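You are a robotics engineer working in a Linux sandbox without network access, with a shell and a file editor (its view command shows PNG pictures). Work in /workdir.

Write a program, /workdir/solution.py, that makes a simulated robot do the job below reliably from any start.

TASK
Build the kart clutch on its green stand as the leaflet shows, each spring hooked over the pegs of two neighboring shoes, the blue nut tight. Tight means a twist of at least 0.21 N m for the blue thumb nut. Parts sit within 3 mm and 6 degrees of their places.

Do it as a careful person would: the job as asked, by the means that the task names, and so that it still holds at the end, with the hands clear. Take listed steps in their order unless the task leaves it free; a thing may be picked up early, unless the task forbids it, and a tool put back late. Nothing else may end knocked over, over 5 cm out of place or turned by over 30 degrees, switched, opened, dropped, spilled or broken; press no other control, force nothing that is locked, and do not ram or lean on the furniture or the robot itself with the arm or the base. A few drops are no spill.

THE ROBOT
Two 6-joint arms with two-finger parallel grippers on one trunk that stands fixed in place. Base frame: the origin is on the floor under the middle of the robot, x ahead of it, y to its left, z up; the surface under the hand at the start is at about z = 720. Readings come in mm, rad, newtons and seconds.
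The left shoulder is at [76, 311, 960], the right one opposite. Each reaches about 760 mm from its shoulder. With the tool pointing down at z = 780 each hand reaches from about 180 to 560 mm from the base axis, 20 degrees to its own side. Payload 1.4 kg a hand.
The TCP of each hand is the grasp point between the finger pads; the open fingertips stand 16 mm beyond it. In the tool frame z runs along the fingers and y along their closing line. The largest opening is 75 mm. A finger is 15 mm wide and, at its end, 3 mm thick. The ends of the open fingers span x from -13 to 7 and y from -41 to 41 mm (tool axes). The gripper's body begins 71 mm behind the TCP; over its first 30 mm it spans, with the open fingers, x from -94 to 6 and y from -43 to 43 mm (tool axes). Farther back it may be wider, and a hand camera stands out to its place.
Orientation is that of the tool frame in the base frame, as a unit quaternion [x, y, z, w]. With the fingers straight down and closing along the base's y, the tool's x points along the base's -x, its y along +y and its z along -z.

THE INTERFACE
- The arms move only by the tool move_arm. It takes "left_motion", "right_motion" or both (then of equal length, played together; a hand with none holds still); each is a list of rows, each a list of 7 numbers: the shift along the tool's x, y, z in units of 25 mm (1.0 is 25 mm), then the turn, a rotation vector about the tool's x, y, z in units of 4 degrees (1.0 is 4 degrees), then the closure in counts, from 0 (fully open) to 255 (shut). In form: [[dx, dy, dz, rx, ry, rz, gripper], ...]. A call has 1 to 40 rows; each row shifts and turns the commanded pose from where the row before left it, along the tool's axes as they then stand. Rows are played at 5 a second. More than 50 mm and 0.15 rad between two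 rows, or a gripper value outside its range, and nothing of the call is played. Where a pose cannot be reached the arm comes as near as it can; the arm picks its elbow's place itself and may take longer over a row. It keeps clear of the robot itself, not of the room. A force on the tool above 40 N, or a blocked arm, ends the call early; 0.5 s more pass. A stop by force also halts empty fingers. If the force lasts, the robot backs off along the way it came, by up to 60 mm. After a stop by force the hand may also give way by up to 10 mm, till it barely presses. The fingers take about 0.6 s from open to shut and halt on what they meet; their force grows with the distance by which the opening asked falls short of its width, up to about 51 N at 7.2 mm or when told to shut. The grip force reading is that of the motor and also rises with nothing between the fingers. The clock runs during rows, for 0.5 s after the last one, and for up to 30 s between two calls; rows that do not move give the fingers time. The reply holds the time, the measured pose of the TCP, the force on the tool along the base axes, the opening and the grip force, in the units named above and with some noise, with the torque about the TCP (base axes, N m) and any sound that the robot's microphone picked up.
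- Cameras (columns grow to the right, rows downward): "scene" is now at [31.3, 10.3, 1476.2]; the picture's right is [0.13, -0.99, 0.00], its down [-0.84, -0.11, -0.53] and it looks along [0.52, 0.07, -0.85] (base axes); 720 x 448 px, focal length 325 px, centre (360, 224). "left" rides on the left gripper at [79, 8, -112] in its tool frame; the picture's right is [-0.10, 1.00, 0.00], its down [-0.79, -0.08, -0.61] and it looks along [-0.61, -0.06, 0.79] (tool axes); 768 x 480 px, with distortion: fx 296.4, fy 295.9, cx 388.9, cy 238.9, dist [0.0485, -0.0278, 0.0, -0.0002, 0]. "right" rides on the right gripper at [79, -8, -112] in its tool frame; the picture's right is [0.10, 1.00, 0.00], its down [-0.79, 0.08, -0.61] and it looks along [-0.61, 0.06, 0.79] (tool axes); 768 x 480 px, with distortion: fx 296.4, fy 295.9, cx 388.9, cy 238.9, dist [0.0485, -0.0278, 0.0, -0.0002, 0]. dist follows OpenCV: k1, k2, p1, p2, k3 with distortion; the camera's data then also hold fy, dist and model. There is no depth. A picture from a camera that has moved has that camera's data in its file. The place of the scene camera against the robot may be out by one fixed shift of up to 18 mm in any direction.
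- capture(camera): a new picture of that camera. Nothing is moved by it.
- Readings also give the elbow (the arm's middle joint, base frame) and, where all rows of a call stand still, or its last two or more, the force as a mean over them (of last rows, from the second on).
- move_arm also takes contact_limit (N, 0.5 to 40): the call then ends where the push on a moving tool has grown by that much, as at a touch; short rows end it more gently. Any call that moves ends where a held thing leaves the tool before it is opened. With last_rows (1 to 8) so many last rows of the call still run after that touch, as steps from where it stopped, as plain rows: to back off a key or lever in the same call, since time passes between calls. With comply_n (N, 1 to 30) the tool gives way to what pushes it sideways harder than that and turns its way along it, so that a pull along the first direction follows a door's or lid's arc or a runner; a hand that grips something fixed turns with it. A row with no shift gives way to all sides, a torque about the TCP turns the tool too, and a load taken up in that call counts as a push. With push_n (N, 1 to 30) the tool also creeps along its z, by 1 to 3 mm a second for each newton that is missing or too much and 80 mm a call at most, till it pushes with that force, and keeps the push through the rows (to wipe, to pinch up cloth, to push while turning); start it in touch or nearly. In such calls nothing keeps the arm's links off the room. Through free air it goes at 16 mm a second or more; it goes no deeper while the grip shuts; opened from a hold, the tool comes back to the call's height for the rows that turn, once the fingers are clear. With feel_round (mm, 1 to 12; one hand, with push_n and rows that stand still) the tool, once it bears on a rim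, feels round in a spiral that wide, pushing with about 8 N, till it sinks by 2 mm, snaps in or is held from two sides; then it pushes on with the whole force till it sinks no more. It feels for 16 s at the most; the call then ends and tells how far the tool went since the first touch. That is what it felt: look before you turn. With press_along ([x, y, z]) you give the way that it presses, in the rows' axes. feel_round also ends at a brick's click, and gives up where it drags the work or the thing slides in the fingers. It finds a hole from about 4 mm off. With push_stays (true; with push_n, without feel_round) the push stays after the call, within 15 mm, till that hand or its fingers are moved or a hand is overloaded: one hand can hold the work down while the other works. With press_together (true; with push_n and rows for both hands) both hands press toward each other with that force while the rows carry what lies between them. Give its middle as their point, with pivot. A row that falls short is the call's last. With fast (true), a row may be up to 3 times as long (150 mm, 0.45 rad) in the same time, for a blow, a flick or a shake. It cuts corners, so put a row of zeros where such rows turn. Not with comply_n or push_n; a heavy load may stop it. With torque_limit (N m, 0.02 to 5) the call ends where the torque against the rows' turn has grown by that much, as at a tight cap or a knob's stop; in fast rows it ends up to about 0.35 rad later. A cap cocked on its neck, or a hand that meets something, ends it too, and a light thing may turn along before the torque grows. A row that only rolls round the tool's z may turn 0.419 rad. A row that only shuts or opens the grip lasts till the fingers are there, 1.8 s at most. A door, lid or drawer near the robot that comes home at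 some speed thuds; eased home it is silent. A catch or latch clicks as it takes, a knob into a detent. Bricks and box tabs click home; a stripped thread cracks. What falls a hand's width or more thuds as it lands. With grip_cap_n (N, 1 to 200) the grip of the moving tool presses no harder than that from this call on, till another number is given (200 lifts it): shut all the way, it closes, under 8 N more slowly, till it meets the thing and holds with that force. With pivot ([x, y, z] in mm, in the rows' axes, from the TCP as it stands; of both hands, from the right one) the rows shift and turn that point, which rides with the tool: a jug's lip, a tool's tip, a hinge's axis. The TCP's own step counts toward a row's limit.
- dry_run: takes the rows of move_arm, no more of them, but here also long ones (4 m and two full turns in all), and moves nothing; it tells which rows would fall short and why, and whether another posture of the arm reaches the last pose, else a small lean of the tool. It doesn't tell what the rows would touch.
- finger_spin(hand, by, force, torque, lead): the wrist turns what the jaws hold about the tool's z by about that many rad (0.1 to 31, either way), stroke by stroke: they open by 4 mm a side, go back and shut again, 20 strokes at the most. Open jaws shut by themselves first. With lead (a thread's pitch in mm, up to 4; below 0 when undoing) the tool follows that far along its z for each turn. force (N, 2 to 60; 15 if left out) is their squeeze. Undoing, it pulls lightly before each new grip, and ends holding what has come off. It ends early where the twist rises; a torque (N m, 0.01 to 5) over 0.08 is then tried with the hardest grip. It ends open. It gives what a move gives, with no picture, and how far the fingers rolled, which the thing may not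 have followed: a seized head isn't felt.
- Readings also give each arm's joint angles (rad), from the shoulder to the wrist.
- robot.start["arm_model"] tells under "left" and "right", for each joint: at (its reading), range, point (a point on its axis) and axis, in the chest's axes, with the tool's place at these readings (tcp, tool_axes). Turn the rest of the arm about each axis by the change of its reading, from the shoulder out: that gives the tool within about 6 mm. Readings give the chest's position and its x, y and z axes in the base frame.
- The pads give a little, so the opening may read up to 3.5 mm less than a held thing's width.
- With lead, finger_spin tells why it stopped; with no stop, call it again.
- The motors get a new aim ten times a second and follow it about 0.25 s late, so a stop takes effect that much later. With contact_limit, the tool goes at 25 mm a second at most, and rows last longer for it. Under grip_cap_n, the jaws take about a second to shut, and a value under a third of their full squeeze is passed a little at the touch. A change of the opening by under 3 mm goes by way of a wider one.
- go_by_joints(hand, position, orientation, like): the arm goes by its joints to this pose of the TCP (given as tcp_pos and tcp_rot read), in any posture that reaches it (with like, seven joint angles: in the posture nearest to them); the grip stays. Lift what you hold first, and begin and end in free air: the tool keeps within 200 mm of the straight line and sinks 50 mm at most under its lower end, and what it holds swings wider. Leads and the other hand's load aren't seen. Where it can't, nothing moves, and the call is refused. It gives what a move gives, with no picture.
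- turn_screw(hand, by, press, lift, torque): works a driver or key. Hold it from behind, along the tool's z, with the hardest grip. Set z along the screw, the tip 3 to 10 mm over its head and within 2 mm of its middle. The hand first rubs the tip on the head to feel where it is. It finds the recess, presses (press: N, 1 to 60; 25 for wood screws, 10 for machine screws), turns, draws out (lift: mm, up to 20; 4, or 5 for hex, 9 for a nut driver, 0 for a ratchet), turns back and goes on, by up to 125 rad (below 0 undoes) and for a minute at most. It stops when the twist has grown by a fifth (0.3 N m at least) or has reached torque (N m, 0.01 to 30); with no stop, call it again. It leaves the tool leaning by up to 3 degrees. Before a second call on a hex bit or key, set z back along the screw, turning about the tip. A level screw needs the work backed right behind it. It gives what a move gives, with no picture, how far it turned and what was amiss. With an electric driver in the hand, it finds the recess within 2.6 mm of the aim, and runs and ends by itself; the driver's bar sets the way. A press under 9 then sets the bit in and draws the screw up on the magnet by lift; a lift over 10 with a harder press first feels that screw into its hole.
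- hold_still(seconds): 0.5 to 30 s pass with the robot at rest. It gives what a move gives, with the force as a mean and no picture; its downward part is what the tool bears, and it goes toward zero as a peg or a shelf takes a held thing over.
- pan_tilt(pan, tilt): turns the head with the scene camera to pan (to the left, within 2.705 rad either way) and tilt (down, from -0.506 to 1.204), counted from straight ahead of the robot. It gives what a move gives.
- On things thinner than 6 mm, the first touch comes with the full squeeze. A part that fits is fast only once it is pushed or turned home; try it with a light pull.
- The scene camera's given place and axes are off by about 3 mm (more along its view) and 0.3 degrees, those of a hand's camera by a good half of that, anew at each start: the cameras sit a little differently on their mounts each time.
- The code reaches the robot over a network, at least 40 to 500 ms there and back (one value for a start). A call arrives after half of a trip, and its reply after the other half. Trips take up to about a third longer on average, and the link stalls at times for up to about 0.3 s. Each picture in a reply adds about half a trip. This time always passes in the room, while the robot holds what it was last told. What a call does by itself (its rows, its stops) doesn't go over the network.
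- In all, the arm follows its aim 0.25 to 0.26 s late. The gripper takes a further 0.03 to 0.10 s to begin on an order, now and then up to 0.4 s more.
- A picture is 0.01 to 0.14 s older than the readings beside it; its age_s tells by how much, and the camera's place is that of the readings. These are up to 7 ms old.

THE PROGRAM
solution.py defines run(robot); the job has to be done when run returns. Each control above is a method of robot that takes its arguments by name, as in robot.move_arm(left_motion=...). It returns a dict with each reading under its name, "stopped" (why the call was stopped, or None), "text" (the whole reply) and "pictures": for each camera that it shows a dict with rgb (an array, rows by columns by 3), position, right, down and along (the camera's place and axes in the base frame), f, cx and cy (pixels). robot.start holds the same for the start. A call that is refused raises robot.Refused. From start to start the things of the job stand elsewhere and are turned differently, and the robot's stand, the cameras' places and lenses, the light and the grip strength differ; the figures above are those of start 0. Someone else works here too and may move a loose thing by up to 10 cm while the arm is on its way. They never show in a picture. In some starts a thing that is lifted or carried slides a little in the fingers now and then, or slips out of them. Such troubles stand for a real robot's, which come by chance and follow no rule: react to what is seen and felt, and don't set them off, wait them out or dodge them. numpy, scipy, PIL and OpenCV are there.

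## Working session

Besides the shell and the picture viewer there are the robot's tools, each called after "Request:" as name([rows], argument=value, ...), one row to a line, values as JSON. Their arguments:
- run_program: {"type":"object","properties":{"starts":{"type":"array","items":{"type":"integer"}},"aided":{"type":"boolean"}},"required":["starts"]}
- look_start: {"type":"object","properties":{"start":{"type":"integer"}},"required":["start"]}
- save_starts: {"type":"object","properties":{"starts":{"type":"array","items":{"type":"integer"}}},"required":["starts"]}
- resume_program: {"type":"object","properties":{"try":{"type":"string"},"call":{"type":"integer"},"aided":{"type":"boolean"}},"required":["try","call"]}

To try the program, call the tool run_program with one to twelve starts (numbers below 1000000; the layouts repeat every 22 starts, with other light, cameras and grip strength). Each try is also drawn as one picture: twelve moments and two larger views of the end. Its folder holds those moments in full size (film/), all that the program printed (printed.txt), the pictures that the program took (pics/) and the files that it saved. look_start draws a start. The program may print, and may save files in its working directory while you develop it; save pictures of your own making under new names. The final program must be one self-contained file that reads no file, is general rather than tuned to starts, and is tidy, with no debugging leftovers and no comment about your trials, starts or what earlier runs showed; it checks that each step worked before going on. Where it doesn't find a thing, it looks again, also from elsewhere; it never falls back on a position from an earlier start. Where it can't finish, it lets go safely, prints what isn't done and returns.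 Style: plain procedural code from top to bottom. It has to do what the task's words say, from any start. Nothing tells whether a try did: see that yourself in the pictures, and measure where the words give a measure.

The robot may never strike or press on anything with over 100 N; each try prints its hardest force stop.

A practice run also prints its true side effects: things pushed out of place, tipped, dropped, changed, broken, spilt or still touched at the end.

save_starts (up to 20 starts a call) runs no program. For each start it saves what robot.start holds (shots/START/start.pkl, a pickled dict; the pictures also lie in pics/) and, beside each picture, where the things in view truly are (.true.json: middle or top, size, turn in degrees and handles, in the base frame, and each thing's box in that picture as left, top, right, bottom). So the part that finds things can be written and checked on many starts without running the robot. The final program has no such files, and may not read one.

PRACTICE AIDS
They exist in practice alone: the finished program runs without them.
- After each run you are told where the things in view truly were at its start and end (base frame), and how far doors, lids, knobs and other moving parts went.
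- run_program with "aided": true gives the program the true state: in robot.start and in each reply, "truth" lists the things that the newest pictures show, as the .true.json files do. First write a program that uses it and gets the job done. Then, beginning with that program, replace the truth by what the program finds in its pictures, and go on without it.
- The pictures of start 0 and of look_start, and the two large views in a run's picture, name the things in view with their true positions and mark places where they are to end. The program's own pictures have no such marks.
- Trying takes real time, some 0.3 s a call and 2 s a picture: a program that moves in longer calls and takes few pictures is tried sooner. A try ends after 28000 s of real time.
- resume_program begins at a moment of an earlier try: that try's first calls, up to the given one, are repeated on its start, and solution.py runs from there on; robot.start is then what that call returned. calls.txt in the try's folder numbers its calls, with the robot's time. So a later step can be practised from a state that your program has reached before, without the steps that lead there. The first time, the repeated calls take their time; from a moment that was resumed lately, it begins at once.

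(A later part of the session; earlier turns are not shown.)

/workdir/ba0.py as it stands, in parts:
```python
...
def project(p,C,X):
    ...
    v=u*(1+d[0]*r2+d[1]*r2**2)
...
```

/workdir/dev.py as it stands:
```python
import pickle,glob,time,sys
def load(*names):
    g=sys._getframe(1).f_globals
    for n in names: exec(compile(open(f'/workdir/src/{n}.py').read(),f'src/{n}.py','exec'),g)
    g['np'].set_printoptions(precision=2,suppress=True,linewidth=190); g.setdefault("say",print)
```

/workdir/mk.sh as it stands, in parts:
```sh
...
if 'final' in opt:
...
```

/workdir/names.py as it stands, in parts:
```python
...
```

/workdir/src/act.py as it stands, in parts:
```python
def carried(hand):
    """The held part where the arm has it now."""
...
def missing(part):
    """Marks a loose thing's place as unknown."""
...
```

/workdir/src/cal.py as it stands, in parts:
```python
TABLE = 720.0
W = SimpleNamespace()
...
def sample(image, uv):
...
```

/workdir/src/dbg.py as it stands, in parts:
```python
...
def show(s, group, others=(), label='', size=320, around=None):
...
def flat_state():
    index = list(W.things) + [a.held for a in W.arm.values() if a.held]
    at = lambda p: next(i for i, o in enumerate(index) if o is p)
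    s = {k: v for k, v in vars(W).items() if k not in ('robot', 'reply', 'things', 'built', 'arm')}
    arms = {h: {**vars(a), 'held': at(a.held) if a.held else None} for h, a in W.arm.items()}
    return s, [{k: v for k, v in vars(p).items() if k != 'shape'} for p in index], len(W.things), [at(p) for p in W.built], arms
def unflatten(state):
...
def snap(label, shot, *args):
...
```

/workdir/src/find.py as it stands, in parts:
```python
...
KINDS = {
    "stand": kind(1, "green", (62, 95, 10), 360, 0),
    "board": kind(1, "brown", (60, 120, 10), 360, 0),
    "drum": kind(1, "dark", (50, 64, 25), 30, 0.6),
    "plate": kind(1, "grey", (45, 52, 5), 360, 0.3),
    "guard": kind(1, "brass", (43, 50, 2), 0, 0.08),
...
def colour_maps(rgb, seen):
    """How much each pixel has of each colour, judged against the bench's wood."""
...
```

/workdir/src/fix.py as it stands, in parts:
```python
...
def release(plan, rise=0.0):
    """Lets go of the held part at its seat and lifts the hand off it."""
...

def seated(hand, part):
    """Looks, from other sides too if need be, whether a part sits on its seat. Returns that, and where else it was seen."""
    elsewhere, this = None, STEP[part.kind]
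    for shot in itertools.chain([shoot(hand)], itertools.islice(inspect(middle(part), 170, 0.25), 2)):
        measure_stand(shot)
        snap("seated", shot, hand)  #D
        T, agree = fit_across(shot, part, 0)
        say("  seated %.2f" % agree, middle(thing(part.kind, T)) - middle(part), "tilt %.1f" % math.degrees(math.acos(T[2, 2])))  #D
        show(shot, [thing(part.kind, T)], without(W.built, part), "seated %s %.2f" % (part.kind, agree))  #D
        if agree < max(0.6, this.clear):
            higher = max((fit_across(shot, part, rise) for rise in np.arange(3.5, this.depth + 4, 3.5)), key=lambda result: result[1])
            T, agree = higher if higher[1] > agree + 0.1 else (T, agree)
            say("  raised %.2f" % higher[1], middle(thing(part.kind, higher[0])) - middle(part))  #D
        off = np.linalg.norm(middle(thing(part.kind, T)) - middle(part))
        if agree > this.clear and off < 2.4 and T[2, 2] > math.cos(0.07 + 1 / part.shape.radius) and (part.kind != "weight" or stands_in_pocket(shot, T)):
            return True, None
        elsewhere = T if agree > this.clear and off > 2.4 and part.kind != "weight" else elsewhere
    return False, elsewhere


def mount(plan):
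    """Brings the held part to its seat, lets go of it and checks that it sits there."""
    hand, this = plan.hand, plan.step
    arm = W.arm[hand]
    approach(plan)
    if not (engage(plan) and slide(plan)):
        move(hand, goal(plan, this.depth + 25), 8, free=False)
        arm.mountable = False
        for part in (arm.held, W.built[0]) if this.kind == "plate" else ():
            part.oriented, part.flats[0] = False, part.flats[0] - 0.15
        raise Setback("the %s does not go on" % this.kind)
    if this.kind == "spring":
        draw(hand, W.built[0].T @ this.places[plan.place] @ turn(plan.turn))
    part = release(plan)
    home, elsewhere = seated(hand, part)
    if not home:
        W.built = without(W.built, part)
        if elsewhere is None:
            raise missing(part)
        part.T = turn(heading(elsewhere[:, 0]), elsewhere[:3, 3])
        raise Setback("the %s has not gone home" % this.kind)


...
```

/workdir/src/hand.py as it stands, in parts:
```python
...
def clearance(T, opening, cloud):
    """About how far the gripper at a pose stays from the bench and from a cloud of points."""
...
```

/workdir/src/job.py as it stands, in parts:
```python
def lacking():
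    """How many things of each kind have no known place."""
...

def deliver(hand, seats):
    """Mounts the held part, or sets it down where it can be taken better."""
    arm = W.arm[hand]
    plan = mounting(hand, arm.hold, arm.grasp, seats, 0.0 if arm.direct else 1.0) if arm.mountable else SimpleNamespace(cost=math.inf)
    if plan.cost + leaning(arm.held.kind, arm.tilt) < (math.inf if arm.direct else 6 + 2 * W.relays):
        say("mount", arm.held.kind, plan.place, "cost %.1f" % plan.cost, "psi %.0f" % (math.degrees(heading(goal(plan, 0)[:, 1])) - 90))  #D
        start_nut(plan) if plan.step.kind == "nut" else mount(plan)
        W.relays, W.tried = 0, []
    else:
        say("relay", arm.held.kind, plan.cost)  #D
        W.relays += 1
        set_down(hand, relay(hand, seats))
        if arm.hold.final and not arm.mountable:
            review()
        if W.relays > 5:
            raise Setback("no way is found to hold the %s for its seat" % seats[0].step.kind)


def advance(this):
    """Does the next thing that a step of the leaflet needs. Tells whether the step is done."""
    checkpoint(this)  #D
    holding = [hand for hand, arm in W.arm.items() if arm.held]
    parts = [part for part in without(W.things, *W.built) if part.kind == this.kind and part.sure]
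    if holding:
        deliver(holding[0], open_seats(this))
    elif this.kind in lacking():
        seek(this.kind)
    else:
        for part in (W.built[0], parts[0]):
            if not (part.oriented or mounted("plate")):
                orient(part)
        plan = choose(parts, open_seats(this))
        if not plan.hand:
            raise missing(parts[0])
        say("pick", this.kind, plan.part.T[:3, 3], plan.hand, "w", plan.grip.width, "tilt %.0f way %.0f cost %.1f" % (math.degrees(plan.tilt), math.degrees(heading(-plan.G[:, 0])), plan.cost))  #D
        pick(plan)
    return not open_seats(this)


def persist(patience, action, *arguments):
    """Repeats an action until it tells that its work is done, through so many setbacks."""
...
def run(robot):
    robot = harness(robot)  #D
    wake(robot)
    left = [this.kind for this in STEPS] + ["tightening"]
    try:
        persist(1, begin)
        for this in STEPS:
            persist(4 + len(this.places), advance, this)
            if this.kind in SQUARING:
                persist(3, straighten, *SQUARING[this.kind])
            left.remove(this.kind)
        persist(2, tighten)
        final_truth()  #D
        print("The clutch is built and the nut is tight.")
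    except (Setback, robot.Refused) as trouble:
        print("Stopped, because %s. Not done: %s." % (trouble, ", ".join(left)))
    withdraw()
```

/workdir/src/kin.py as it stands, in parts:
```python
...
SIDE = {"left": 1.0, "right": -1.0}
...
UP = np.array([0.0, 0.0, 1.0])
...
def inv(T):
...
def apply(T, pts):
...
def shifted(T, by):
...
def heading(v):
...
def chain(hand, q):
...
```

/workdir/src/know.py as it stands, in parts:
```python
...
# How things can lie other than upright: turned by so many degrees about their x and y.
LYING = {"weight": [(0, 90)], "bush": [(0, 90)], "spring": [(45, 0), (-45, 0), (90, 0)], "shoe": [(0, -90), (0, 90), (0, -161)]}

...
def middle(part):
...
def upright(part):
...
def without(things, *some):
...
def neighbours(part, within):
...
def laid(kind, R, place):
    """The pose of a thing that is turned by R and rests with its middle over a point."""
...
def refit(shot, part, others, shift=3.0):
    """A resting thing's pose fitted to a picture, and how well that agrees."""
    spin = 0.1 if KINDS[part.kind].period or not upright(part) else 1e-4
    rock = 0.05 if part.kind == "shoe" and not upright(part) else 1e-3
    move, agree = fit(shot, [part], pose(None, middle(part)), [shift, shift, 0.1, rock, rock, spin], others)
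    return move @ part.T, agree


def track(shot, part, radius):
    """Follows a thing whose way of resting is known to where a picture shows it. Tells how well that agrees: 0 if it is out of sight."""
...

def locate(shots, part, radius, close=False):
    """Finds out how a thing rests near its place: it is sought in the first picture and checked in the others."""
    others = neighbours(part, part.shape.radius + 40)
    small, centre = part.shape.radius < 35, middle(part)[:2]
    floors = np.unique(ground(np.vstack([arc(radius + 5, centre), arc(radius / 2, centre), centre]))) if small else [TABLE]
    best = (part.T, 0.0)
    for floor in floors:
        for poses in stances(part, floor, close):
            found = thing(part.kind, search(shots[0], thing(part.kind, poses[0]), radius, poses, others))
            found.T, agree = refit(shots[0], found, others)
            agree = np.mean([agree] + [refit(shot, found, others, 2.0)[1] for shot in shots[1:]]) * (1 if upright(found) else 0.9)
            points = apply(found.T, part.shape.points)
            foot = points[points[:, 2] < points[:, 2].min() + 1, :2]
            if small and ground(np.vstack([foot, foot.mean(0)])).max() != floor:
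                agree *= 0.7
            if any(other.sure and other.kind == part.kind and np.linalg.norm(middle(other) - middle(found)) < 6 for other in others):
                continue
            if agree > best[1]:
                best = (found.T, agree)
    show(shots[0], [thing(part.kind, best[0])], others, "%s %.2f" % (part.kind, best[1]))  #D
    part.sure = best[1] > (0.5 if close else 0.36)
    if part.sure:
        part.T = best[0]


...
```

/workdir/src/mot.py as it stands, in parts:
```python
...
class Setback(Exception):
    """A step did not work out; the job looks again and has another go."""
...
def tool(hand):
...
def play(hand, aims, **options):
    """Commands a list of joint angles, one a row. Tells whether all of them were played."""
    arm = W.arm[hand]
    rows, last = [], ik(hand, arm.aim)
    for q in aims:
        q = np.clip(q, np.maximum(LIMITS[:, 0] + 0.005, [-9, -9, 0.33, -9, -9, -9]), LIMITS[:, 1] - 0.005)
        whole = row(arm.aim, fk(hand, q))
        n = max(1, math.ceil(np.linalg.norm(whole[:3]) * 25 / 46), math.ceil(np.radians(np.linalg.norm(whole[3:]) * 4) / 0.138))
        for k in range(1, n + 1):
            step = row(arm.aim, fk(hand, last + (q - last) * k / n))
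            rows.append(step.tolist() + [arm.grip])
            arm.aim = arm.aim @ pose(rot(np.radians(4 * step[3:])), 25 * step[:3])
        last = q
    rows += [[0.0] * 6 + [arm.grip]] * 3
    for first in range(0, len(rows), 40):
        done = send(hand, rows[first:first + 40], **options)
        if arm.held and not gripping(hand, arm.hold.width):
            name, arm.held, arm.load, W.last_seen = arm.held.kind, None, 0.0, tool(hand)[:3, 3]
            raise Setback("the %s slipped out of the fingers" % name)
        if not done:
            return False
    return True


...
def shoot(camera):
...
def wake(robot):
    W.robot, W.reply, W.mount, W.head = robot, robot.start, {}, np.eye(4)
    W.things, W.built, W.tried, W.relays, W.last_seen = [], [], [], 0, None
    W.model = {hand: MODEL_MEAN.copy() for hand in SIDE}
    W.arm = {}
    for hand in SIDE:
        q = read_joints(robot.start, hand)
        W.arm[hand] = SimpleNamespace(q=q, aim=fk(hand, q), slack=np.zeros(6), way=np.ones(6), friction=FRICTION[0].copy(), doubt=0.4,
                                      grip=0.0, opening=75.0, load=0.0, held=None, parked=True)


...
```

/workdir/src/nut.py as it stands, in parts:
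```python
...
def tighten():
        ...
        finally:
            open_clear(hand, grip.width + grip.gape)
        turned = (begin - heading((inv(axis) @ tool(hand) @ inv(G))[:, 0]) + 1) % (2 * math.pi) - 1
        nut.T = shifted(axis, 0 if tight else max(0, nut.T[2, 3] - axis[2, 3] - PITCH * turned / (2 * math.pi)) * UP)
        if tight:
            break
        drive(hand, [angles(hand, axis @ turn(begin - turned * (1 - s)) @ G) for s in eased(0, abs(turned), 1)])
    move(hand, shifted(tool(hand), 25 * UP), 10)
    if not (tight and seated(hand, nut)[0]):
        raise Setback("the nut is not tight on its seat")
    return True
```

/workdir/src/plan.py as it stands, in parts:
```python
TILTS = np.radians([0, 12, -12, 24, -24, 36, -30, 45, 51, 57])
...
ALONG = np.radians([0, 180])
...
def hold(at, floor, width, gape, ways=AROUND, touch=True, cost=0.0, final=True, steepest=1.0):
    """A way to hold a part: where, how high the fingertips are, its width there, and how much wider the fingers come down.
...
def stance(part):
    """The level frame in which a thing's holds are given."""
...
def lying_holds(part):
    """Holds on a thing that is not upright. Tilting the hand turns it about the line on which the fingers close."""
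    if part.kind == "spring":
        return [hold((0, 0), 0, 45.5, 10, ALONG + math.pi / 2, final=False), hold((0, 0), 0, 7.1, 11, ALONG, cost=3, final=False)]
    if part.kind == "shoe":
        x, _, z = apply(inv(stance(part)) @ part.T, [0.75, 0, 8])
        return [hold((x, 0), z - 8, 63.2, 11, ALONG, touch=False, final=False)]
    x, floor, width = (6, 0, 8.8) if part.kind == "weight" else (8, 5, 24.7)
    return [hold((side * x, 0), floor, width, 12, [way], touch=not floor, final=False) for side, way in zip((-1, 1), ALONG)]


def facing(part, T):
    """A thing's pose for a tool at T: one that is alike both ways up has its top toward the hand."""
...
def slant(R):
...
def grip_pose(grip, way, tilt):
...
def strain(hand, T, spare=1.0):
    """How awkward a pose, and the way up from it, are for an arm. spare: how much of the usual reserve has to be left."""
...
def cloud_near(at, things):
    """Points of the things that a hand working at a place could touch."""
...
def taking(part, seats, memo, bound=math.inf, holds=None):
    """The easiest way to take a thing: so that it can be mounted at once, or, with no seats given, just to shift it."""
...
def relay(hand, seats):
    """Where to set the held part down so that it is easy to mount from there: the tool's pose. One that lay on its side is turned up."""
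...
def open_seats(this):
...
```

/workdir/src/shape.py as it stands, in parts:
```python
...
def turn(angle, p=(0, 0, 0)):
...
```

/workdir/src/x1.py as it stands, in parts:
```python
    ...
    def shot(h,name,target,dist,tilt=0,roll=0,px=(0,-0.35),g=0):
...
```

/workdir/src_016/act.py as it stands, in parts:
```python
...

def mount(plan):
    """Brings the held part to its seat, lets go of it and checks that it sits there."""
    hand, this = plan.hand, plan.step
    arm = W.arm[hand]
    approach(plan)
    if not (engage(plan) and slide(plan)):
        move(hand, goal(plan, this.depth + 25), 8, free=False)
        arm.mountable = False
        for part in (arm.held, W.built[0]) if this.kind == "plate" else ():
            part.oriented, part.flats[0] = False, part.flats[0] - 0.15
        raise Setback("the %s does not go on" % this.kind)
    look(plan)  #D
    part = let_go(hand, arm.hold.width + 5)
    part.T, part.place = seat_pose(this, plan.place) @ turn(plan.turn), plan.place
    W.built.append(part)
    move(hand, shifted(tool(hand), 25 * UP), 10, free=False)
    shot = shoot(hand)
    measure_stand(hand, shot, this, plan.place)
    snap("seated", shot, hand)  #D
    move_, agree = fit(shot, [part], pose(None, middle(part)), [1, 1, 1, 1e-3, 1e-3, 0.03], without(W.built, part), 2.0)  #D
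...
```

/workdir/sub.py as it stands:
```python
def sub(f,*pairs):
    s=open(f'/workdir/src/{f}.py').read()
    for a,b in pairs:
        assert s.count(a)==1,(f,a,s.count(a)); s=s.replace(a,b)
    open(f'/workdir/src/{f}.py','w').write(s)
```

```bash
cd /workdir && cp -r src src_025 && cat > ed9.py <<'E'
from sub import sub
sub('know',
('(0, 90), (0, -161)]}','(0, 90), (0, -161), (0, 132)]}'),
('''    """A resting thing's pose fitted to a picture, and how well that agrees."""''','''    """A resting thing's pose fitted to a picture, and how well that agrees. The drum is dark all over, so fewer of its edges show."""'''),
('''    return move @ part.T, agree


def track''','''    return move @ part.T, agree * (1.2 if part.kind == "drum" else 1)


def track'''),
('''def locate(shots, part, radius, close=False):''','''def coloured(shot, part):
    """How much of its colour a picture has where a thing should show."""
    colour = colour_maps(shot.rgb.astype(np.float32), shot.free > 0)[KINDS[part.kind].colour]
    return sample(colour, project(shot, apply(part.T, part.shape.cloud))).mean()


def locate(shots, part, radius, close=False):'''),
('''            if any(other.sure and other.kind == part.kind and np.linalg.norm(middle(other) - middle(found)) < 6 for other in others):
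                continue
            if agree > best[1]:
''','''            twin = any(other.sure and other.kind != "board" and np.linalg.norm(middle(other) - middle(found)) < 6 for other in others)
            if agree > best[1] and not twin and not (close and part.kind == "weight" and max(coloured(shot, found) for shot in shots) < 0.4):
'''))
sub('plan',
('''        return [hold((x, 0), z - 8, 63.2, 11, ALONG, touch=False, final=False)]
''','''        floor, width = (z + 1, 16) if abs(part.T[2, 2]) < 0.3 else (z - 4, 27)
        return [hold((x, 0), z - 8, 63.2, 11, ALONG, touch=False, final=False), hold((x, 0), floor, width, 18, ALONG + math.pi / 2, touch=False, cost=4, final=False)]
'''))
sub('mot',
('''            name, arm.held, arm.load, W.last_seen = arm.held.kind, None, 0.0, tool(hand)[:3, 3]
            raise Setback("the %s slipped out of the fingers" % name)
''','''            W.fallen, arm.held, arm.load = carried(hand), None, 0.0
            raise Setback("the %s slipped out of the fingers" % W.fallen.kind)
'''),
('W.things, W.built, W.tried, W.relays, W.last_seen = [], [], [], 0, None','W.things, W.built, W.tried, W.relays, W.last_seen, W.fallen = [], [], [], 0, None, None'))
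sub('fix',
('''def seated(hand, part):
    """Looks, from other sides too if need be, whether a part sits on its seat. Returns that, and where else it was seen."""''','''def seated(part, *shots):
    """Whether a part sits on its seat, by these pictures or by more from other sides, and where else it was seen."""'''),
('itertools.chain([shoot(hand)], ','itertools.chain(shots, '),
('snap("seated", shot, hand)','snap("seated", shot, shot.hand)'),
('''def mount(plan):''','''def confirm(part, *shots):
    """Checks that a part sits on its seat; if not, it counts as loose again."""
    home, elsewhere = seated(part, *shots)
    if not home:
        W.built = without(W.built, part)
        if elsewhere is None:
            raise missing(part)
        part.T = turn(heading(elsewhere[:, 0]), elsewhere[:3, 3])
        raise Setback("the %s has not gone home" % part.kind)


def mount(plan):'''),
('''    part = release(plan)
    home, elsewhere = seated(hand, part)
    if not home:
        W.built = without(W.built, part)
        if elsewhere is None:
            raise missing(part)
        part.T = turn(heading(elsewhere[:, 0]), elsewhere[:3, 3])
        raise Setback("the %s has not gone home" % this.kind)
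''','''    confirm(release(plan), shoot(hand))
'''))
sub('nut',('seated(hand, nut)[0]','seated(nut, shoot(hand))[0]'))
sub('job',
('''def deliver(hand, seats):''','''def follow_fall(seats):
    """A part that has slipped out is first looked for below the hand: on an open seat, if there is one."""
    part, W.fallen = W.fallen, None
    part.T = turn(0, np.r_[middle(part)[:2], TABLE])
    W.things.append(part)
    seat = next((seat for seat in seats if np.linalg.norm(seat.T[:2, 3] - part.T[:2, 3]) < 20), None)
    if seat is None:
        raise missing(part)
    part.T, part.place = seat.T, seat.place
    W.built.append(part)
    confirm(part)


def deliver(hand, seats):'''),
('''    elif this.kind in lacking():
''','''    elif W.fallen:
        follow_fall(open_seats(this))
    elif this.kind in lacking():
'''),
('persist(4 + len(this.places), advance, this)','persist(6 + len(this.places), advance, this)'))
sub('e12',('''        name, arm.held, arm.load, W.last_seen = arm.held.kind, None, 0.0, tool(hand)[:3, 3]
        raise Setback("the %s slipped out of the fingers" % name)''','''        W.fallen, arm.held, arm.load = carried(hand), None, 0.0
        raise Setback("the %s slipped out of the fingers" % W.fallen.kind)'''))
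sub('dbg',("not in ('robot', 'reply', 'things', 'built', 'arm')","not in ('robot', 'reply', 'things', 'built', 'arm', 'fallen')"))
E
python3 ed9.py && ./mk.sh && python3 names.py | head -3 && timeout 500 python3 t90.py | cut -c1-200
```

```text
undefined restore RESUME
unused {'ConvexHull', 'tiles', 'unsnap', 'restore', 'sounds', 'glob', 'STOP_AT', 'os'}
shadows [('adjust', 'a'), ('adjust', 'move'), ('adjust', 'play'), ('advance', 'this'), ('align', 'move'), ('align', 'offset'), ('align', 'step'), ('align', 'x'), ('arc', 'a'), ('best_fit', 'move'), ('best_views', 'k'), ('calibrate', 'a'), ('calibrate', 'r'), ('calibrate', 'step'), ('calibrate', 'x'), ('call', 'a'), ('call', 'k'), ('chain', 'a'), ('chain', 'tool'), ('checkpoint', 'k'), ('checkpoint', 'this'), ('clearance', 'k'), ('cog', 'a'), ('eased', 'step'), ('edge_offsets', 'a'), ('edge_offsets', 'line'), ('edge_offsets', 'offset'), ('edge_offsets', 'run'), ('edges', 'move'), ('engage', 'k'), ('first_look', 'a'), ('flat_side', 'a'), ('flat_state', 'a'), ('flat_state', 'k'), ('frame_turn', 'x'), ('free_view', 'piece'), ('genexpr', 'a'), ('genexpr', 'k'), ('genexpr', 'x'), ('geometry', 'tool'), ('grain_features', 'k'), ('grain_features', 'x'), ('grain_matches', 'a'), ('grip_part', 'x'), ('grip_pose', 'x'), ('gripper_corners', 'piece'), ('hidden', 'x'), ('hold', 'floor'), ('ik', 'r'), ('ik', 'x'), ('inspect', 'slant'), ('joint_path', 'a'), ('joint_path', 'k'), ('joint_path', 'step'), ('kind', 'spot'), ('laid', 'kind'), ('lambda', 'move'), ('leaning', 'kind'), ('likeliest', 'slant'), ('line', 'step'), ('locate', 'floor'), ('lying_holds', 'floor'), ('lying_holds', 'x'), ('measure_held', 'x'), ('measure_mount', 'a'), ('measure_mount', 'move'), ('measure_stand', 'move'), ('mount', 'this'), ('mounting', 'a'), ('move', 'step'),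 ('open_seats', 'k'), ('open_seats', 'this'), ('orient', 'k'), ('pixels', 'x'), ('play', 'k'), ('play', 'step'), ('posture', 'roll'), ('posture', 'x'), ('prism_edges', 'k'), ('prism_edges', 'step'), ('put_downs', 'kind'), ('put_downs', 'x'), ('ramp', 'x'), ('reach_down', 'x'), ('read_joints', 'r'), ('refit', 'move'), ('rests', 'kind'), ('rests', 'x'), ('roll', 'a'), ('roll', 'x'), ('run', 'this'), ('say', 'a'), ('search', 'a'), ('search', 'k'), ('search', 'r'), ('seat_pose', 'a'), ('seat_pose', 'k'), ('seat_pose', 'this'), ('seated', 'this'), ('slab', 'x'), ('slide', 'a'), ('snap', 'k'), ('stances', 'a'), ('stances', 'floor'), ('stances', 'step'), ('stroke', 'a'), ('strokes', 'a'), ('suited', 'kind'), ('table_points', 'slide'), ('taking', 'k'), ('thing', 'kind'), ('tighten', 'begin'), ('tiles', 'x'), ('tool_axes', 'roll'), ('travel', 'a'), ('true_of', 'x'), ('truth_report', 'x'), ('unflatten', 'a'), ('visible_edges', 'facing'), ('worth', 'offset'), ('wrap', 'a')]
shoe [ -0. -90.  -0.] ['r w63 t12>12 slant 90 low 0.0', 'l w63 t51>-39 slant 0 low 0.0'] 1.1s
shoe [ -0. -90.  -0.] ['r w63 t51>-39 slant 0 low 0.0'] 0.5s
shoe [ 0. 90.  0.] ['r w63 t0>-0 slant 90 low 0.0', 'l w63 t51>-39 slant 0 low 0.0'] 1.1s
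shoe [ 0. 90.  0.] ['NONE'] 0.0s
shoe [  -0. -161.   -0.] ['r w63 t36>-31 slant 132 low 0.0', 'r w63 t12>-30 slant 90 low -0.0', 'l w63 t51>-39 slant 0 low 0.0'] 2.4s
shoe [  -0. -161.   -0.] ['r w63 t36>-31 slant 132 low 0.0', 'r w63 t12>-30 slant 90 low 0.0', 'l w63 t51>-39 slant 0 low 0.0'] 2.4s
shoe [  0. 132.   0.] ['r w63 t0>42 slant 90 low 0.0', 'l w63 t51>-39 slant 0 low 0.0'] 1.6s
shoe [  0. 132.   0.] ['r w63 t0>42 slant 90 low 0.0', 'l w63 t51>-39 slant 0 low 0.0'] 1.6s
spring [45.  0.  0.] ['r w46 t12>-33 slant 0 low 2.6'] 0.5s
spring [45.  0.  0.] ['NONE'] 0.0s
spring [-45.   0.   0.] ['r w46 t12>-33 slant 0 low 2.6'] 0.4s
spring [-45.   0.   0.] ['NONE'] 0.0s
spring [90.  0.  0.] ['r w46 t0>45 slant 45 low 3.8', 'r w46 t0>45 slant 0 low 3.6'] 1.4s
spring [90.  0.  0.] ['NONE'] 0.0s
weight [ 0. 90.  0.] ['r w9 t51>-39 slant 0 low 0.8'] 0.6s
weight [ 0. 90.  0.] ['NONE'] 0.0s
bush [ 0. 90.  0.] ['r w25 t0>-0 slant 90 low 0.0', 'r w25 t51>-39 slant 0 low 0.0'] 1.4s
bush [ 0. 90.  0.] ['NONE'] 0.0s
```

```bash
cd /workdir && python3 - <<'E'
from sub import sub
sub('plan',('if slant(rest) < slant(R) - 0.3]','if slant(rest) < min(slant(R) - 0.3, 1.6)]'))
E
cat > t95.py <<'E'
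from dev import *; load(*'kin cal shape hand see find mot know plan act fix nut job dbg'.split())
say=lambda *a:None
for r in ('113','116','119'):
  C=pickle.load(open(f'runs/025_start{r}/dev.pkl','rb'))[0]; seen=set()
  for c in C:
    n,reply,state=pickle.loads(c);unflatten(state);W.reply=reply
    for part in [p for p in W.things if p.kind=='shoe' and not upright(p) and p.sure]:
      key=tuple((middle(part)[:2]/10).round())
      if key in seen: continue
      seen.add(key);W.tried=[]
      seq=[];print(r,middle(part).round(),round(math.degrees(slant(part.T))),end=' ')
      for _ in range(4):
        if upright(part): break
        plan=taking(part,[],{})
        if not plan.hand: seq.append('NONE');break
        T=stance(part)@plan.G; part.T=facing(part,T); arm=W.arm[plan.hand]; arm.held,arm.hold,arm.lay,arm.grasp=part,plan.grip,part.T[:3,:3],inv(part.T)@T
        W.things=without(W.things,part); T=relay(plan.hand,[]); P=T@inv(arm.grasp); arm.held=None; W.things.append(part)
        seq.append('%s w%.0f t%.0f>%.0f slant %.0f'%(plan.hand[0],plan.grip.width,math.degrees(plan.tilt),math.degrees(math.atan2(-T[2,0],-T[2,2])),math.degrees(slant(P))))
        part.T=laid('shoe',P[:3,:3],np.r_[apply(P,[0,0,part.shape.height/2])[:2],TABLE])
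      print(seq)
E
timeout 500 python3 t95.py | cut -c1-200; timeout 300 python3 t90.py | head -8 | cut -c1-200
```

```text
113 [ 560. -235.  730.] 161 ['r w63 t36>-36 slant 90', 'l w63 t51>-39 slant 0']
113 [541. -66. 739.] 86 ['r w63 t57>57 slant 86', 'r w63 t-30>56 slant 0']
113 [ 345. -125.  739.] 90 ['l w63 t51>-39 slant 0']
113 [ 332. -113.  739.] 92 ['l w63 t57>-35 slant 0']
113 [272.  27. 739.] 91 ['l w63 t57>-34 slant 0']
113 [202.  13. 730.] 160 ['NONE']
116 [ 497. -120.  730.] 161 ['NONE']
119 [626. 198. 730.] 161 ['NONE']
shoe [ -0. -90.  -0.] ['r w63 t12>12 slant 90 low 0.0', 'l w63 t51>-39 slant 0 low 0.0'] 0.9s
shoe [ -0. -90.  -0.] ['r w63 t51>-39 slant 0 low 0.0'] 0.4s
shoe [ 0. 90.  0.] ['r w63 t0>-0 slant 90 low 0.0', 'l w63 t51>-39 slant 0 low 0.0'] 0.9s
shoe [ 0. 90.  0.] ['NONE'] 0.0s
shoe [  -0. -161.   -0.] ['r w63 t12>12 slant 161 low 0.0', 'r w63 t-24>47 slant 90 low 0.0', 'l w63 t51>-39 slant 0 low 0.0'] 2.1s
shoe [  -0. -161.   -0.] ['r w63 t12>12 slant 161 low 0.0', 'r w63 t-24>47 slant 90 low 0.0', 'l w63 t51>-39 slant 0 low 0.0'] 2.2s
shoe [  0. 132.   0.] ['r w63 t0>42 slant 90 low 0.0', 'l w63 t51>-39 slant 0 low 0.0'] 1.5s
shoe [  0. 132.   0.] ['r w63 t0>42 slant 90 low 0.0', 'l w63 t51>-39 slant 0 low 0.0'] 1.5s
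```

```bash
cd /workdir && cat > t96.py <<'E'
from dev import *; load(*'kin cal shape hand see find mot know plan act fix nut job dbg'.split())
say=lambda *a:None
for r in ('113','116','119'):
    n,reply,state=pickle.loads(pickle.load(open(f'runs/025_start{r}/dev.pkl','rb'))[0][-1]);unflatten(state);W.reply=reply
    for part in [p for p in W.things if p.kind=='shoe' and not upright(p)]:
      frame=stance(part);own=apply(part.T,part.shape.cloud);cloud=np.vstack([own,cloud_near(frame[:3,3],without(W.things,part))])
      print(r,middle(part).round(),[(o.kind,round(np.linalg.norm(middle(o)-middle(part)))) for o in neighbours(part,50)])
      for grip in lying_holds(part):
        out=[]
        for tilt,hand,way in itertools.product(TILTS,SIDE,grip.ways):
            T=frame@grip_pose(grip,way,tilt); s=strain(hand,T)
            if s<math.inf: out.append('%s%.0f:%.1f/%.1f'%(hand[0],math.degrees(tilt),clearance(shifted(T,2.5*UP),grip.width+grip.gape,cloud),clearance(shifted(T,2.5*UP),grip.width+4,own)))
        print('  ',grip.width,' '.join(out))
E
timeout 500 python3 t96.py | cut -c1-330
```

```text
113 [202.  14. 730.] []
   63.2 
   27 
116 [ 497. -121.  730.] [('board', 120), ('weight', 52), ('weight', 45)]
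   63.2 r0:-2.1/1.9 r12:-1.7/1.9 r24:-1.7/1.9 r36:-1.7/1.9 r45:-2.0/1.9 r51:-2.0/1.9 l57:-2.2/1.9 r57:-2.2/1.9
   27 r0:3.9/-0.5 r0:3.7/-0.9 r12:4.4/-0.5 r12:4.1/-0.9 r-12:3.3/-0.5 r-12:3.7/-0.9 r24:4.4/-0.2 r24:4.4/-0.2 r-24:0.9/-0.9 r-24:2.6/-0.9 l36:5.1/-0.0 r36:5.0/-0.2 r36:5.1/-0.0 r-30:-2.1/-1.3 r-30:2.0/-0.9 l45:4.7/-0.2 r45:5.1/-0.2 l51:4.4/-0.2 r51:-2.7/-0.3 l57:4.4/-0.5 r57:-11.0/-0.5
119 [627. 198. 730.] [('drum', 100)]
   63.2 
   27 l24:4.3/-0.2 l36:5.0/0.0 l45:5.0/-0.2 l51:4.4/-0.2 l57:4.4/-0.5
```

```bash
cd /workdir && grep -h "  grip" runs/02[2-5]*/log.txt | awk '{k=$4; n[k]++; s[k]+=$3; if(!(k in lo)||$3<lo[k])lo[k]=$3; if($3>hi[k])hi[k]=$3} END{for(k in n) print k,n[k],s[k]/n[k],lo[k],hi[k]}'
```

```text
2.7 24 2.55 2.3 3.0
27.2 41 26.9341 26.4 27.6
63.2 35 63.4743 63.0 64.4
29.6 40 28.4275 27.7 28.9
24.7 23 23.8261 23.4 24.1
31.8 19 30.4579 29.8 30.9
8.8 154 7.66494 0.3 8.3
7.1 185 6.83297 6.4 7.2
25.6 2 25.9 25.7 26.1
32.6 19 32.6632 31.9 33.4
30.4 223 30.3592 0.0 30.9
41 31 38.5355 38.2 38.8
45.5 31 43.9452 43.6 44.2
29.4 21 28.3857 27.7 28.9
```

```bash
cd /workdir && python3 - <<'E'
from sub import sub
sub('plan',('@ part.T, [0.75, 0, 8])','@ part.T, [0, 0, 8])'),('(z - 4, 27)','(z - 4, 29)'),('floor, width, 18,','floor, width, 16,'))
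E
timeout 500 python3 t95.py | cut -c1-200; ./mk.sh && python3 names.py | head -1
```

```text
113 [ 560. -235.  730.] 161 ['r w63 t36>-36 slant 90', 'l w63 t51>-39 slant 0']
113 [541. -66. 739.] 86 ['r w63 t45>45 slant 86', 'r w63 t-30>56 slant 0']
113 [ 345. -125.  739.] 90 ['l w63 t51>-39 slant 0']
113 [ 332. -113.  739.] 92 ['l w63 t57>-35 slant 0']
113 [272.  27. 739.] 91 ['l w63 t57>-34 slant 0']
113 [202.  13. 730.] 160 ['r w63 t57>-13 slant 90', 'r w63 t51>-39 slant 0']
116 [ 497. -120.  730.] 161 ['r w29 t0>-0 slant 161', 'r w63 t-24>47 slant 90', 'l w63 t51>-39 slant 0']
119 [626. 198. 730.] 161 ['l w29 t36>36 slant 161', 'l w63 t-24>47 slant 90', 'r w63 t51>-39 slant 0']
undefined restore RESUME
```

```bash
cd /workdir && grep -h "calibrated" runs/02*/log.txt | sed 's/.*calibrated//' | sort | uniq -c | sort -rn | head -8; grep -h " mount \(left\|right\) \[" runs/02*/log.txt | awk '{print $NF}' | sort -n | sed -n '1p;5p;50p'; ./mk.sh final; wc solution.py; awk 'length>140{n++} length>150{m++} END{print n,m}' solution.py; python3 names.py | head -2; python3 -m pyflakes solution.py 2>&1 | head -3; cat sub.py
```

```text
     58  {'left': np.int64(9), 'right': np.int64(9)}
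0.9542778217173129
0.9608631818278562
0.970724555334438
 2087 13305 96447 solution.py
35 15
unused {'run', 'ConvexHull'}
shadows [('adjust', 'a'), ('adjust', 'move'), ('adjust', 'play'), ('advance', 'this'), ('align', 'move'), ('align', 'offset'), ('align', 'step'), ('align', 'x'), ('arc', 'a'), ('best_fit', 'move'), ('best_views', 'k'), ('calibrate', 'a'), ('calibrate', 'r'), ('calibrate', 'step'), ('calibrate', 'x'), ('chain', 'a'), ('chain', 'tool'), ('clearance', 'k'), ('cog', 'a'), ('eased', 'step'), ('edge_offsets', 'a'), ('edge_offsets', 'line'), ('edge_offsets', 'offset'), ('edge_offsets', 'run'), ('edges', 'move'), ('engage', 'k'), ('flat_side', 'a'), ('free_view', 'piece'), ('genexpr', 'a'), ('genexpr', 'k'), ('geometry', 'tool'), ('grain_features', 'k'), ('grain_features', 'x'), ('grain_matches', 'a'), ('grip_part', 'x'), ('grip_pose', 'x'), ('gripper_corners', 'piece'), ('hidden', 'x'), ('hold', 'floor'), ('ik', 'r'), ('ik', 'x'), ('inspect', 'slant'), ('joint_path', 'a'), ('joint_path', 'k'), ('joint_path', 'step'), ('kind', 'spot'), ('laid', 'kind'), ('lambda', 'move'), ('leaning', 'kind'), ('likeliest', 'slant'), ('line', 'step'), ('locate', 'floor'), ('lying_holds', 'floor'), ('lying_holds', 'x'), ('measure_held', 'x'), ('measure_mount', 'a'), ('measure_mount', 'move'), ('measure_stand', 'move'), ('mount', 'this'), ('mounting', 'a'), ('move', 'step'), ('open_seats', 'k'), ('open_seats', 'this'), ('orient', 'k'), ('pixels', 'x'), ('play', 'k'), ('play', 'step'), ('posture', 'roll'), ('posture', 'x'), ('prism_edges', 'k'), ('prism_edges', 'step'), ('put_downs', 'kind'), ('put_downs', 'x'), ('ramp', 'x'), ('reach_down', 'x'), ('read_joints', 'r'), ('refit', 'move'), ('rests', 'kind'), ('rests', 'x'), ('roll', 'a'), ('roll', 'x'), ('run', 'this'), ('search',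 'a'), ('search', 'k'), ('search', 'r'), ('seat_pose', 'a'), ('seat_pose', 'k'), ('seat_pose', 'this'), ('seated', 'this'), ('slab', 'x'), ('slide', 'a'), ('stances', 'a'), ('stances', 'floor'), ('stances', 'step'), ('stroke', 'a'), ('strokes', 'a'), ('suited', 'kind'), ('table_points', 'slide'), ('taking', 'k'), ('thing', 'kind'), ('tighten', 'begin'), ('tool_axes', 'roll'), ('travel', 'a'), ('visible_edges', 'facing'), ('worth', 'offset'), ('wrap', 'a')]
python3.13: No module named pyflakes
def sub(f,*pairs):
    s=open(f'/workdir/src/{f}.py').read()
    for a,b in pairs:
        assert s.count(a)==1,(f,a,s.count(a)); s=s.replace(a,b)
    open(f'/workdir/src/{f}.py','w').write(s)
```

```bash
cd /workdir && for f in kin cal shape hand see find mot know plan act fix nut job; do awk -v f=$f 'length>140 && !/#D$/{print f":"NR": "$0}' src/$f.py; done
```

```text
kin:59:     points = np.array([[60, 300 * s, 960], [80, 300 * s, 960], [80, 300 * s, 1224], [20, 300 * s, 1469], [20, 300 * s, 1543], [20, 300 * s, 1543]], float)
cal:5: MODEL_MEAN = np.r_[np.zeros(6), 0, 0, 0, 0, -0.01, np.zeros(6), 9e-4, 4e-4, 3e-3, 3e-3, 2.3e-3, 9e-4, 5e-4, 9e-4, 1.2e-3, 1.3e-3, 3e-3, 2e-3, 2e-3]
cal:6: MODEL_SIGMA = np.r_[.04, .03, .03, .04, .05, .08, 3, 3, 3, .008, .015, 0.4, 0.4, 0.5, .003, .003, .003, 4e-4, 6e-4, 2e-3, 3e-3, np.full(6, 6e-4), np.full(3, 1.2e-3)]
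cal:79:     return np.array([[pic["f"], 0, pic["cx"]], [0, pic.get("fy", pic["f"]), pic["cy"]], [0, 0, 1.0]]), np.array(pic.get("dist", np.zeros(5)), float)
cal:134:     points, codes = cv2.SIFT_create(1500, contrastThreshold=0.015).detectAndCompute(np.clip(detail * 1000 + 128, 0, 255).astype(np.uint8), mask)
shape:61:     return SimpleNamespace(cloud=cloud, tops=tops, points=rows[:, :3], along=rows[:, 3:6], faces=rows[:, 6:12].reshape(-1, 2, 3), smooth=rows[:, 12] > 0, relief=relief, half=half,
shape:62:                            height=rows[:, 2].max() + rows[:, 2].min(), radius=np.linalg.norm(rows[:, :2], axis=1).max(), prisms=prisms, owner=np.repeat(np.arange(len(edges)), [len(e) for e in edges]))
shape:79:     "stand": solid(prism(oblong(130.1, 130.1), 0, 10), prism(arc(19.85), 10, 28), prism(dee(9.3, 7.4), 28, 93.8), prism(arc(4.5), 93.8, 108.5)),
shape:80:     "board": solid(prism(oblong(124, 196), 0, 4), prism(oblong(28, 196, (-48, 0)), 4, 16), prism(oblong(13, 196), 4, 11.4), prism(oblong(15, 60, (48, 0)), 4, 12)),
shape:84:     "shoe": solid(prism(np.vstack([arc(48.1, (-LUG, 0), 41.1), arc(22.5, (-LUG, 0), 41.1)[::-1]]), 0, 16), prism(oblong(10.7, 6.7), 0, 16, hole=True),
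hand:7: FINGER = [slab((16, -6.5, 6.5, 0, 3), (-16, -35, 7.5, 0, 8)), slab((-16, -35, 7.5, 0, 8), (-42, -60, 8, 0, 21), (-53, -86, 8, 0, 26), (-70, -92, 8, 0, 26))]
hand:8: FINGER_OUTLINE = np.array([[-31.1, 0, -20], [-21.1, 0, -3], [-5.5, 0, 16], [6, 0, 16], [6, 2.75, 16], [7.5, 4.15, 1], [7.5, 6.6, -13], [7.5, 13.75, -30]]) + [0, 37.9, 0]
find:5: # spot: radius of the coloured patch, radius beyond which that colour ends, and the patch's height. period: the turn after which it looks alike.
find:70:                     outline = on_plane(shot.C, apply(inv(shot.C) @ part.T, outline * ([1.2, 1.2, 1] if part.kind != "spring" else 0.5)), TABLE + 10)
mot:4: SURVEY = [(300, 480, 930, -5, 0, 0), (480, 470, 930, 30, -20, 0), (450, 350, 900, 15, 70, 0), (520, 280, 930, 35, 0, 10), (320, 290, 920, -5, -60, 0),
mot:182:     R = tool_axes(math.atan2(s * (y - 300), x - 60), math.radians(tilt)) @ rot([math.radians(lean) * s, 0, 0]) @ rot([0, 0, math.radians(roll) * s])
know:24:     return [other for other in without(W.things, part) if np.linalg.norm(middle(other)[:2] - middle(part)[:2]) < within + other.shape.radius]
know:31:         cell = np.clip(np.round((apply(inv(base.T), at_height(xy, TABLE))[:, :2] + base.shape.half) * 4).astype(int), 0, 8 * base.shape.half - 1)
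know:96:             if agree > best[1] and not twin and not (close and part.kind == "weight" and max(coloured(shot, found) for shot in shots) < 0.4):
know:113:             agree = align(shot, lambda move: (points[top], along[top]), pose(None, points[top].mean(0)), [0.4, 0.4, 0.3, 1e-3, 1e-3, 0.01], 1.2)[1]
know:149:         seen = shot.free[np.clip(uv[:, 1], 0, 479), np.clip(uv[:, 0], 0, 767)].mean() * ~hidden(at_height([middle(part)[:2]], TABLE + 18), shot.C[:3, 3], tall)[0]
plan:47:         return [hold((x, 0), z - 8, 63.2, 11, ALONG, touch=False, final=False), hold((x, 0), floor, width, 16, ALONG + math.pi / 2, touch=False, cost=4, final=False)]
plan:81:         if room < 0.04 * spare or not rise and T[0, 3] < 400 and (too_near(T, 9 + 4 * spare) or too_near(fk(hand, q - W.model[hand][:6]), 22 + 4 * spare)):
plan:118:                     total += 2 * hidden(at_height(arc(5, seat.T[:2, 3]), seat.T[2, 3] + seat.step.depth + 3), eye, W.built[:1]).mean() * seat.step.aside
plan:128:     alike = [other == hand and np.linalg.norm(P[:3, 3] - T[:3, 3]) < 20 and np.trace(P[:3, :3].T @ T[:3, :3]) > 2.85 for other, P in W.tried]
plan:207:                 cost += taking(rested, seats, memo, min(20, best[0] - cost)).cost if upright(rested) else 20 + 7 * slant(R) + taking(rested, [], {}, 20).cost
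plan:216:     """One step of the leaflet: the part's places on the stand, the turns in which it fits, how deep it goes on, and how far it may be let fall.
plan:219:     return SimpleNamespace(kind=name, places=places, turns=np.array(turns), depth=depth, drops=drops, aside=aside, press=press, gape=gape, clear=clear)
plan:229:     step("spring", [turn(a + math.pi / 4) @ turn(math.pi / 2, (38.2, 0, 59)) for a in SPOKES], ALONG, 3.3, aside=True, press=3.5, clear=0.5),
act:107:         contrasts = [inside.mean() - around.mean() for inside, around in (brass_about(shot, shifted(part.T, start), 0.5, 0) for start in starts)]
act:109:     move, agree = max((fit(shot, [part], frame, sigma, others, spread, pose(None, start)) for start in starts), key=lambda result: result[1])
fix:22:     fits = [fit(shot, group, first.T, [sigma[0], sigma[0], 1e-3, 1e-5, 1e-5, sigma[1]], without(others, *group), 2.0, first.T @ turn(a) @ inv(first.T)) for a in turns]
fix:47:             adjust(shot, [shoe] + [part for part in mounted("weight") if part.place == shoe.place], (0.6, 0.03), (0.9, 0.09), others + W.built)
fix:134:         drive(plan.hand, [angles(plan.hand, goal(plan, here - 8, 4 * np.array([math.cos(a), math.sin(a)]))) for a in np.arange(14) * 0.9], free=False)
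fix:192:         if agree > this.clear and off < 2.4 and T[2, 2] > math.cos(0.07 + 1 / part.shape.radius) and (part.kind != "weight" or stands_in_pocket(shot, T)):
```

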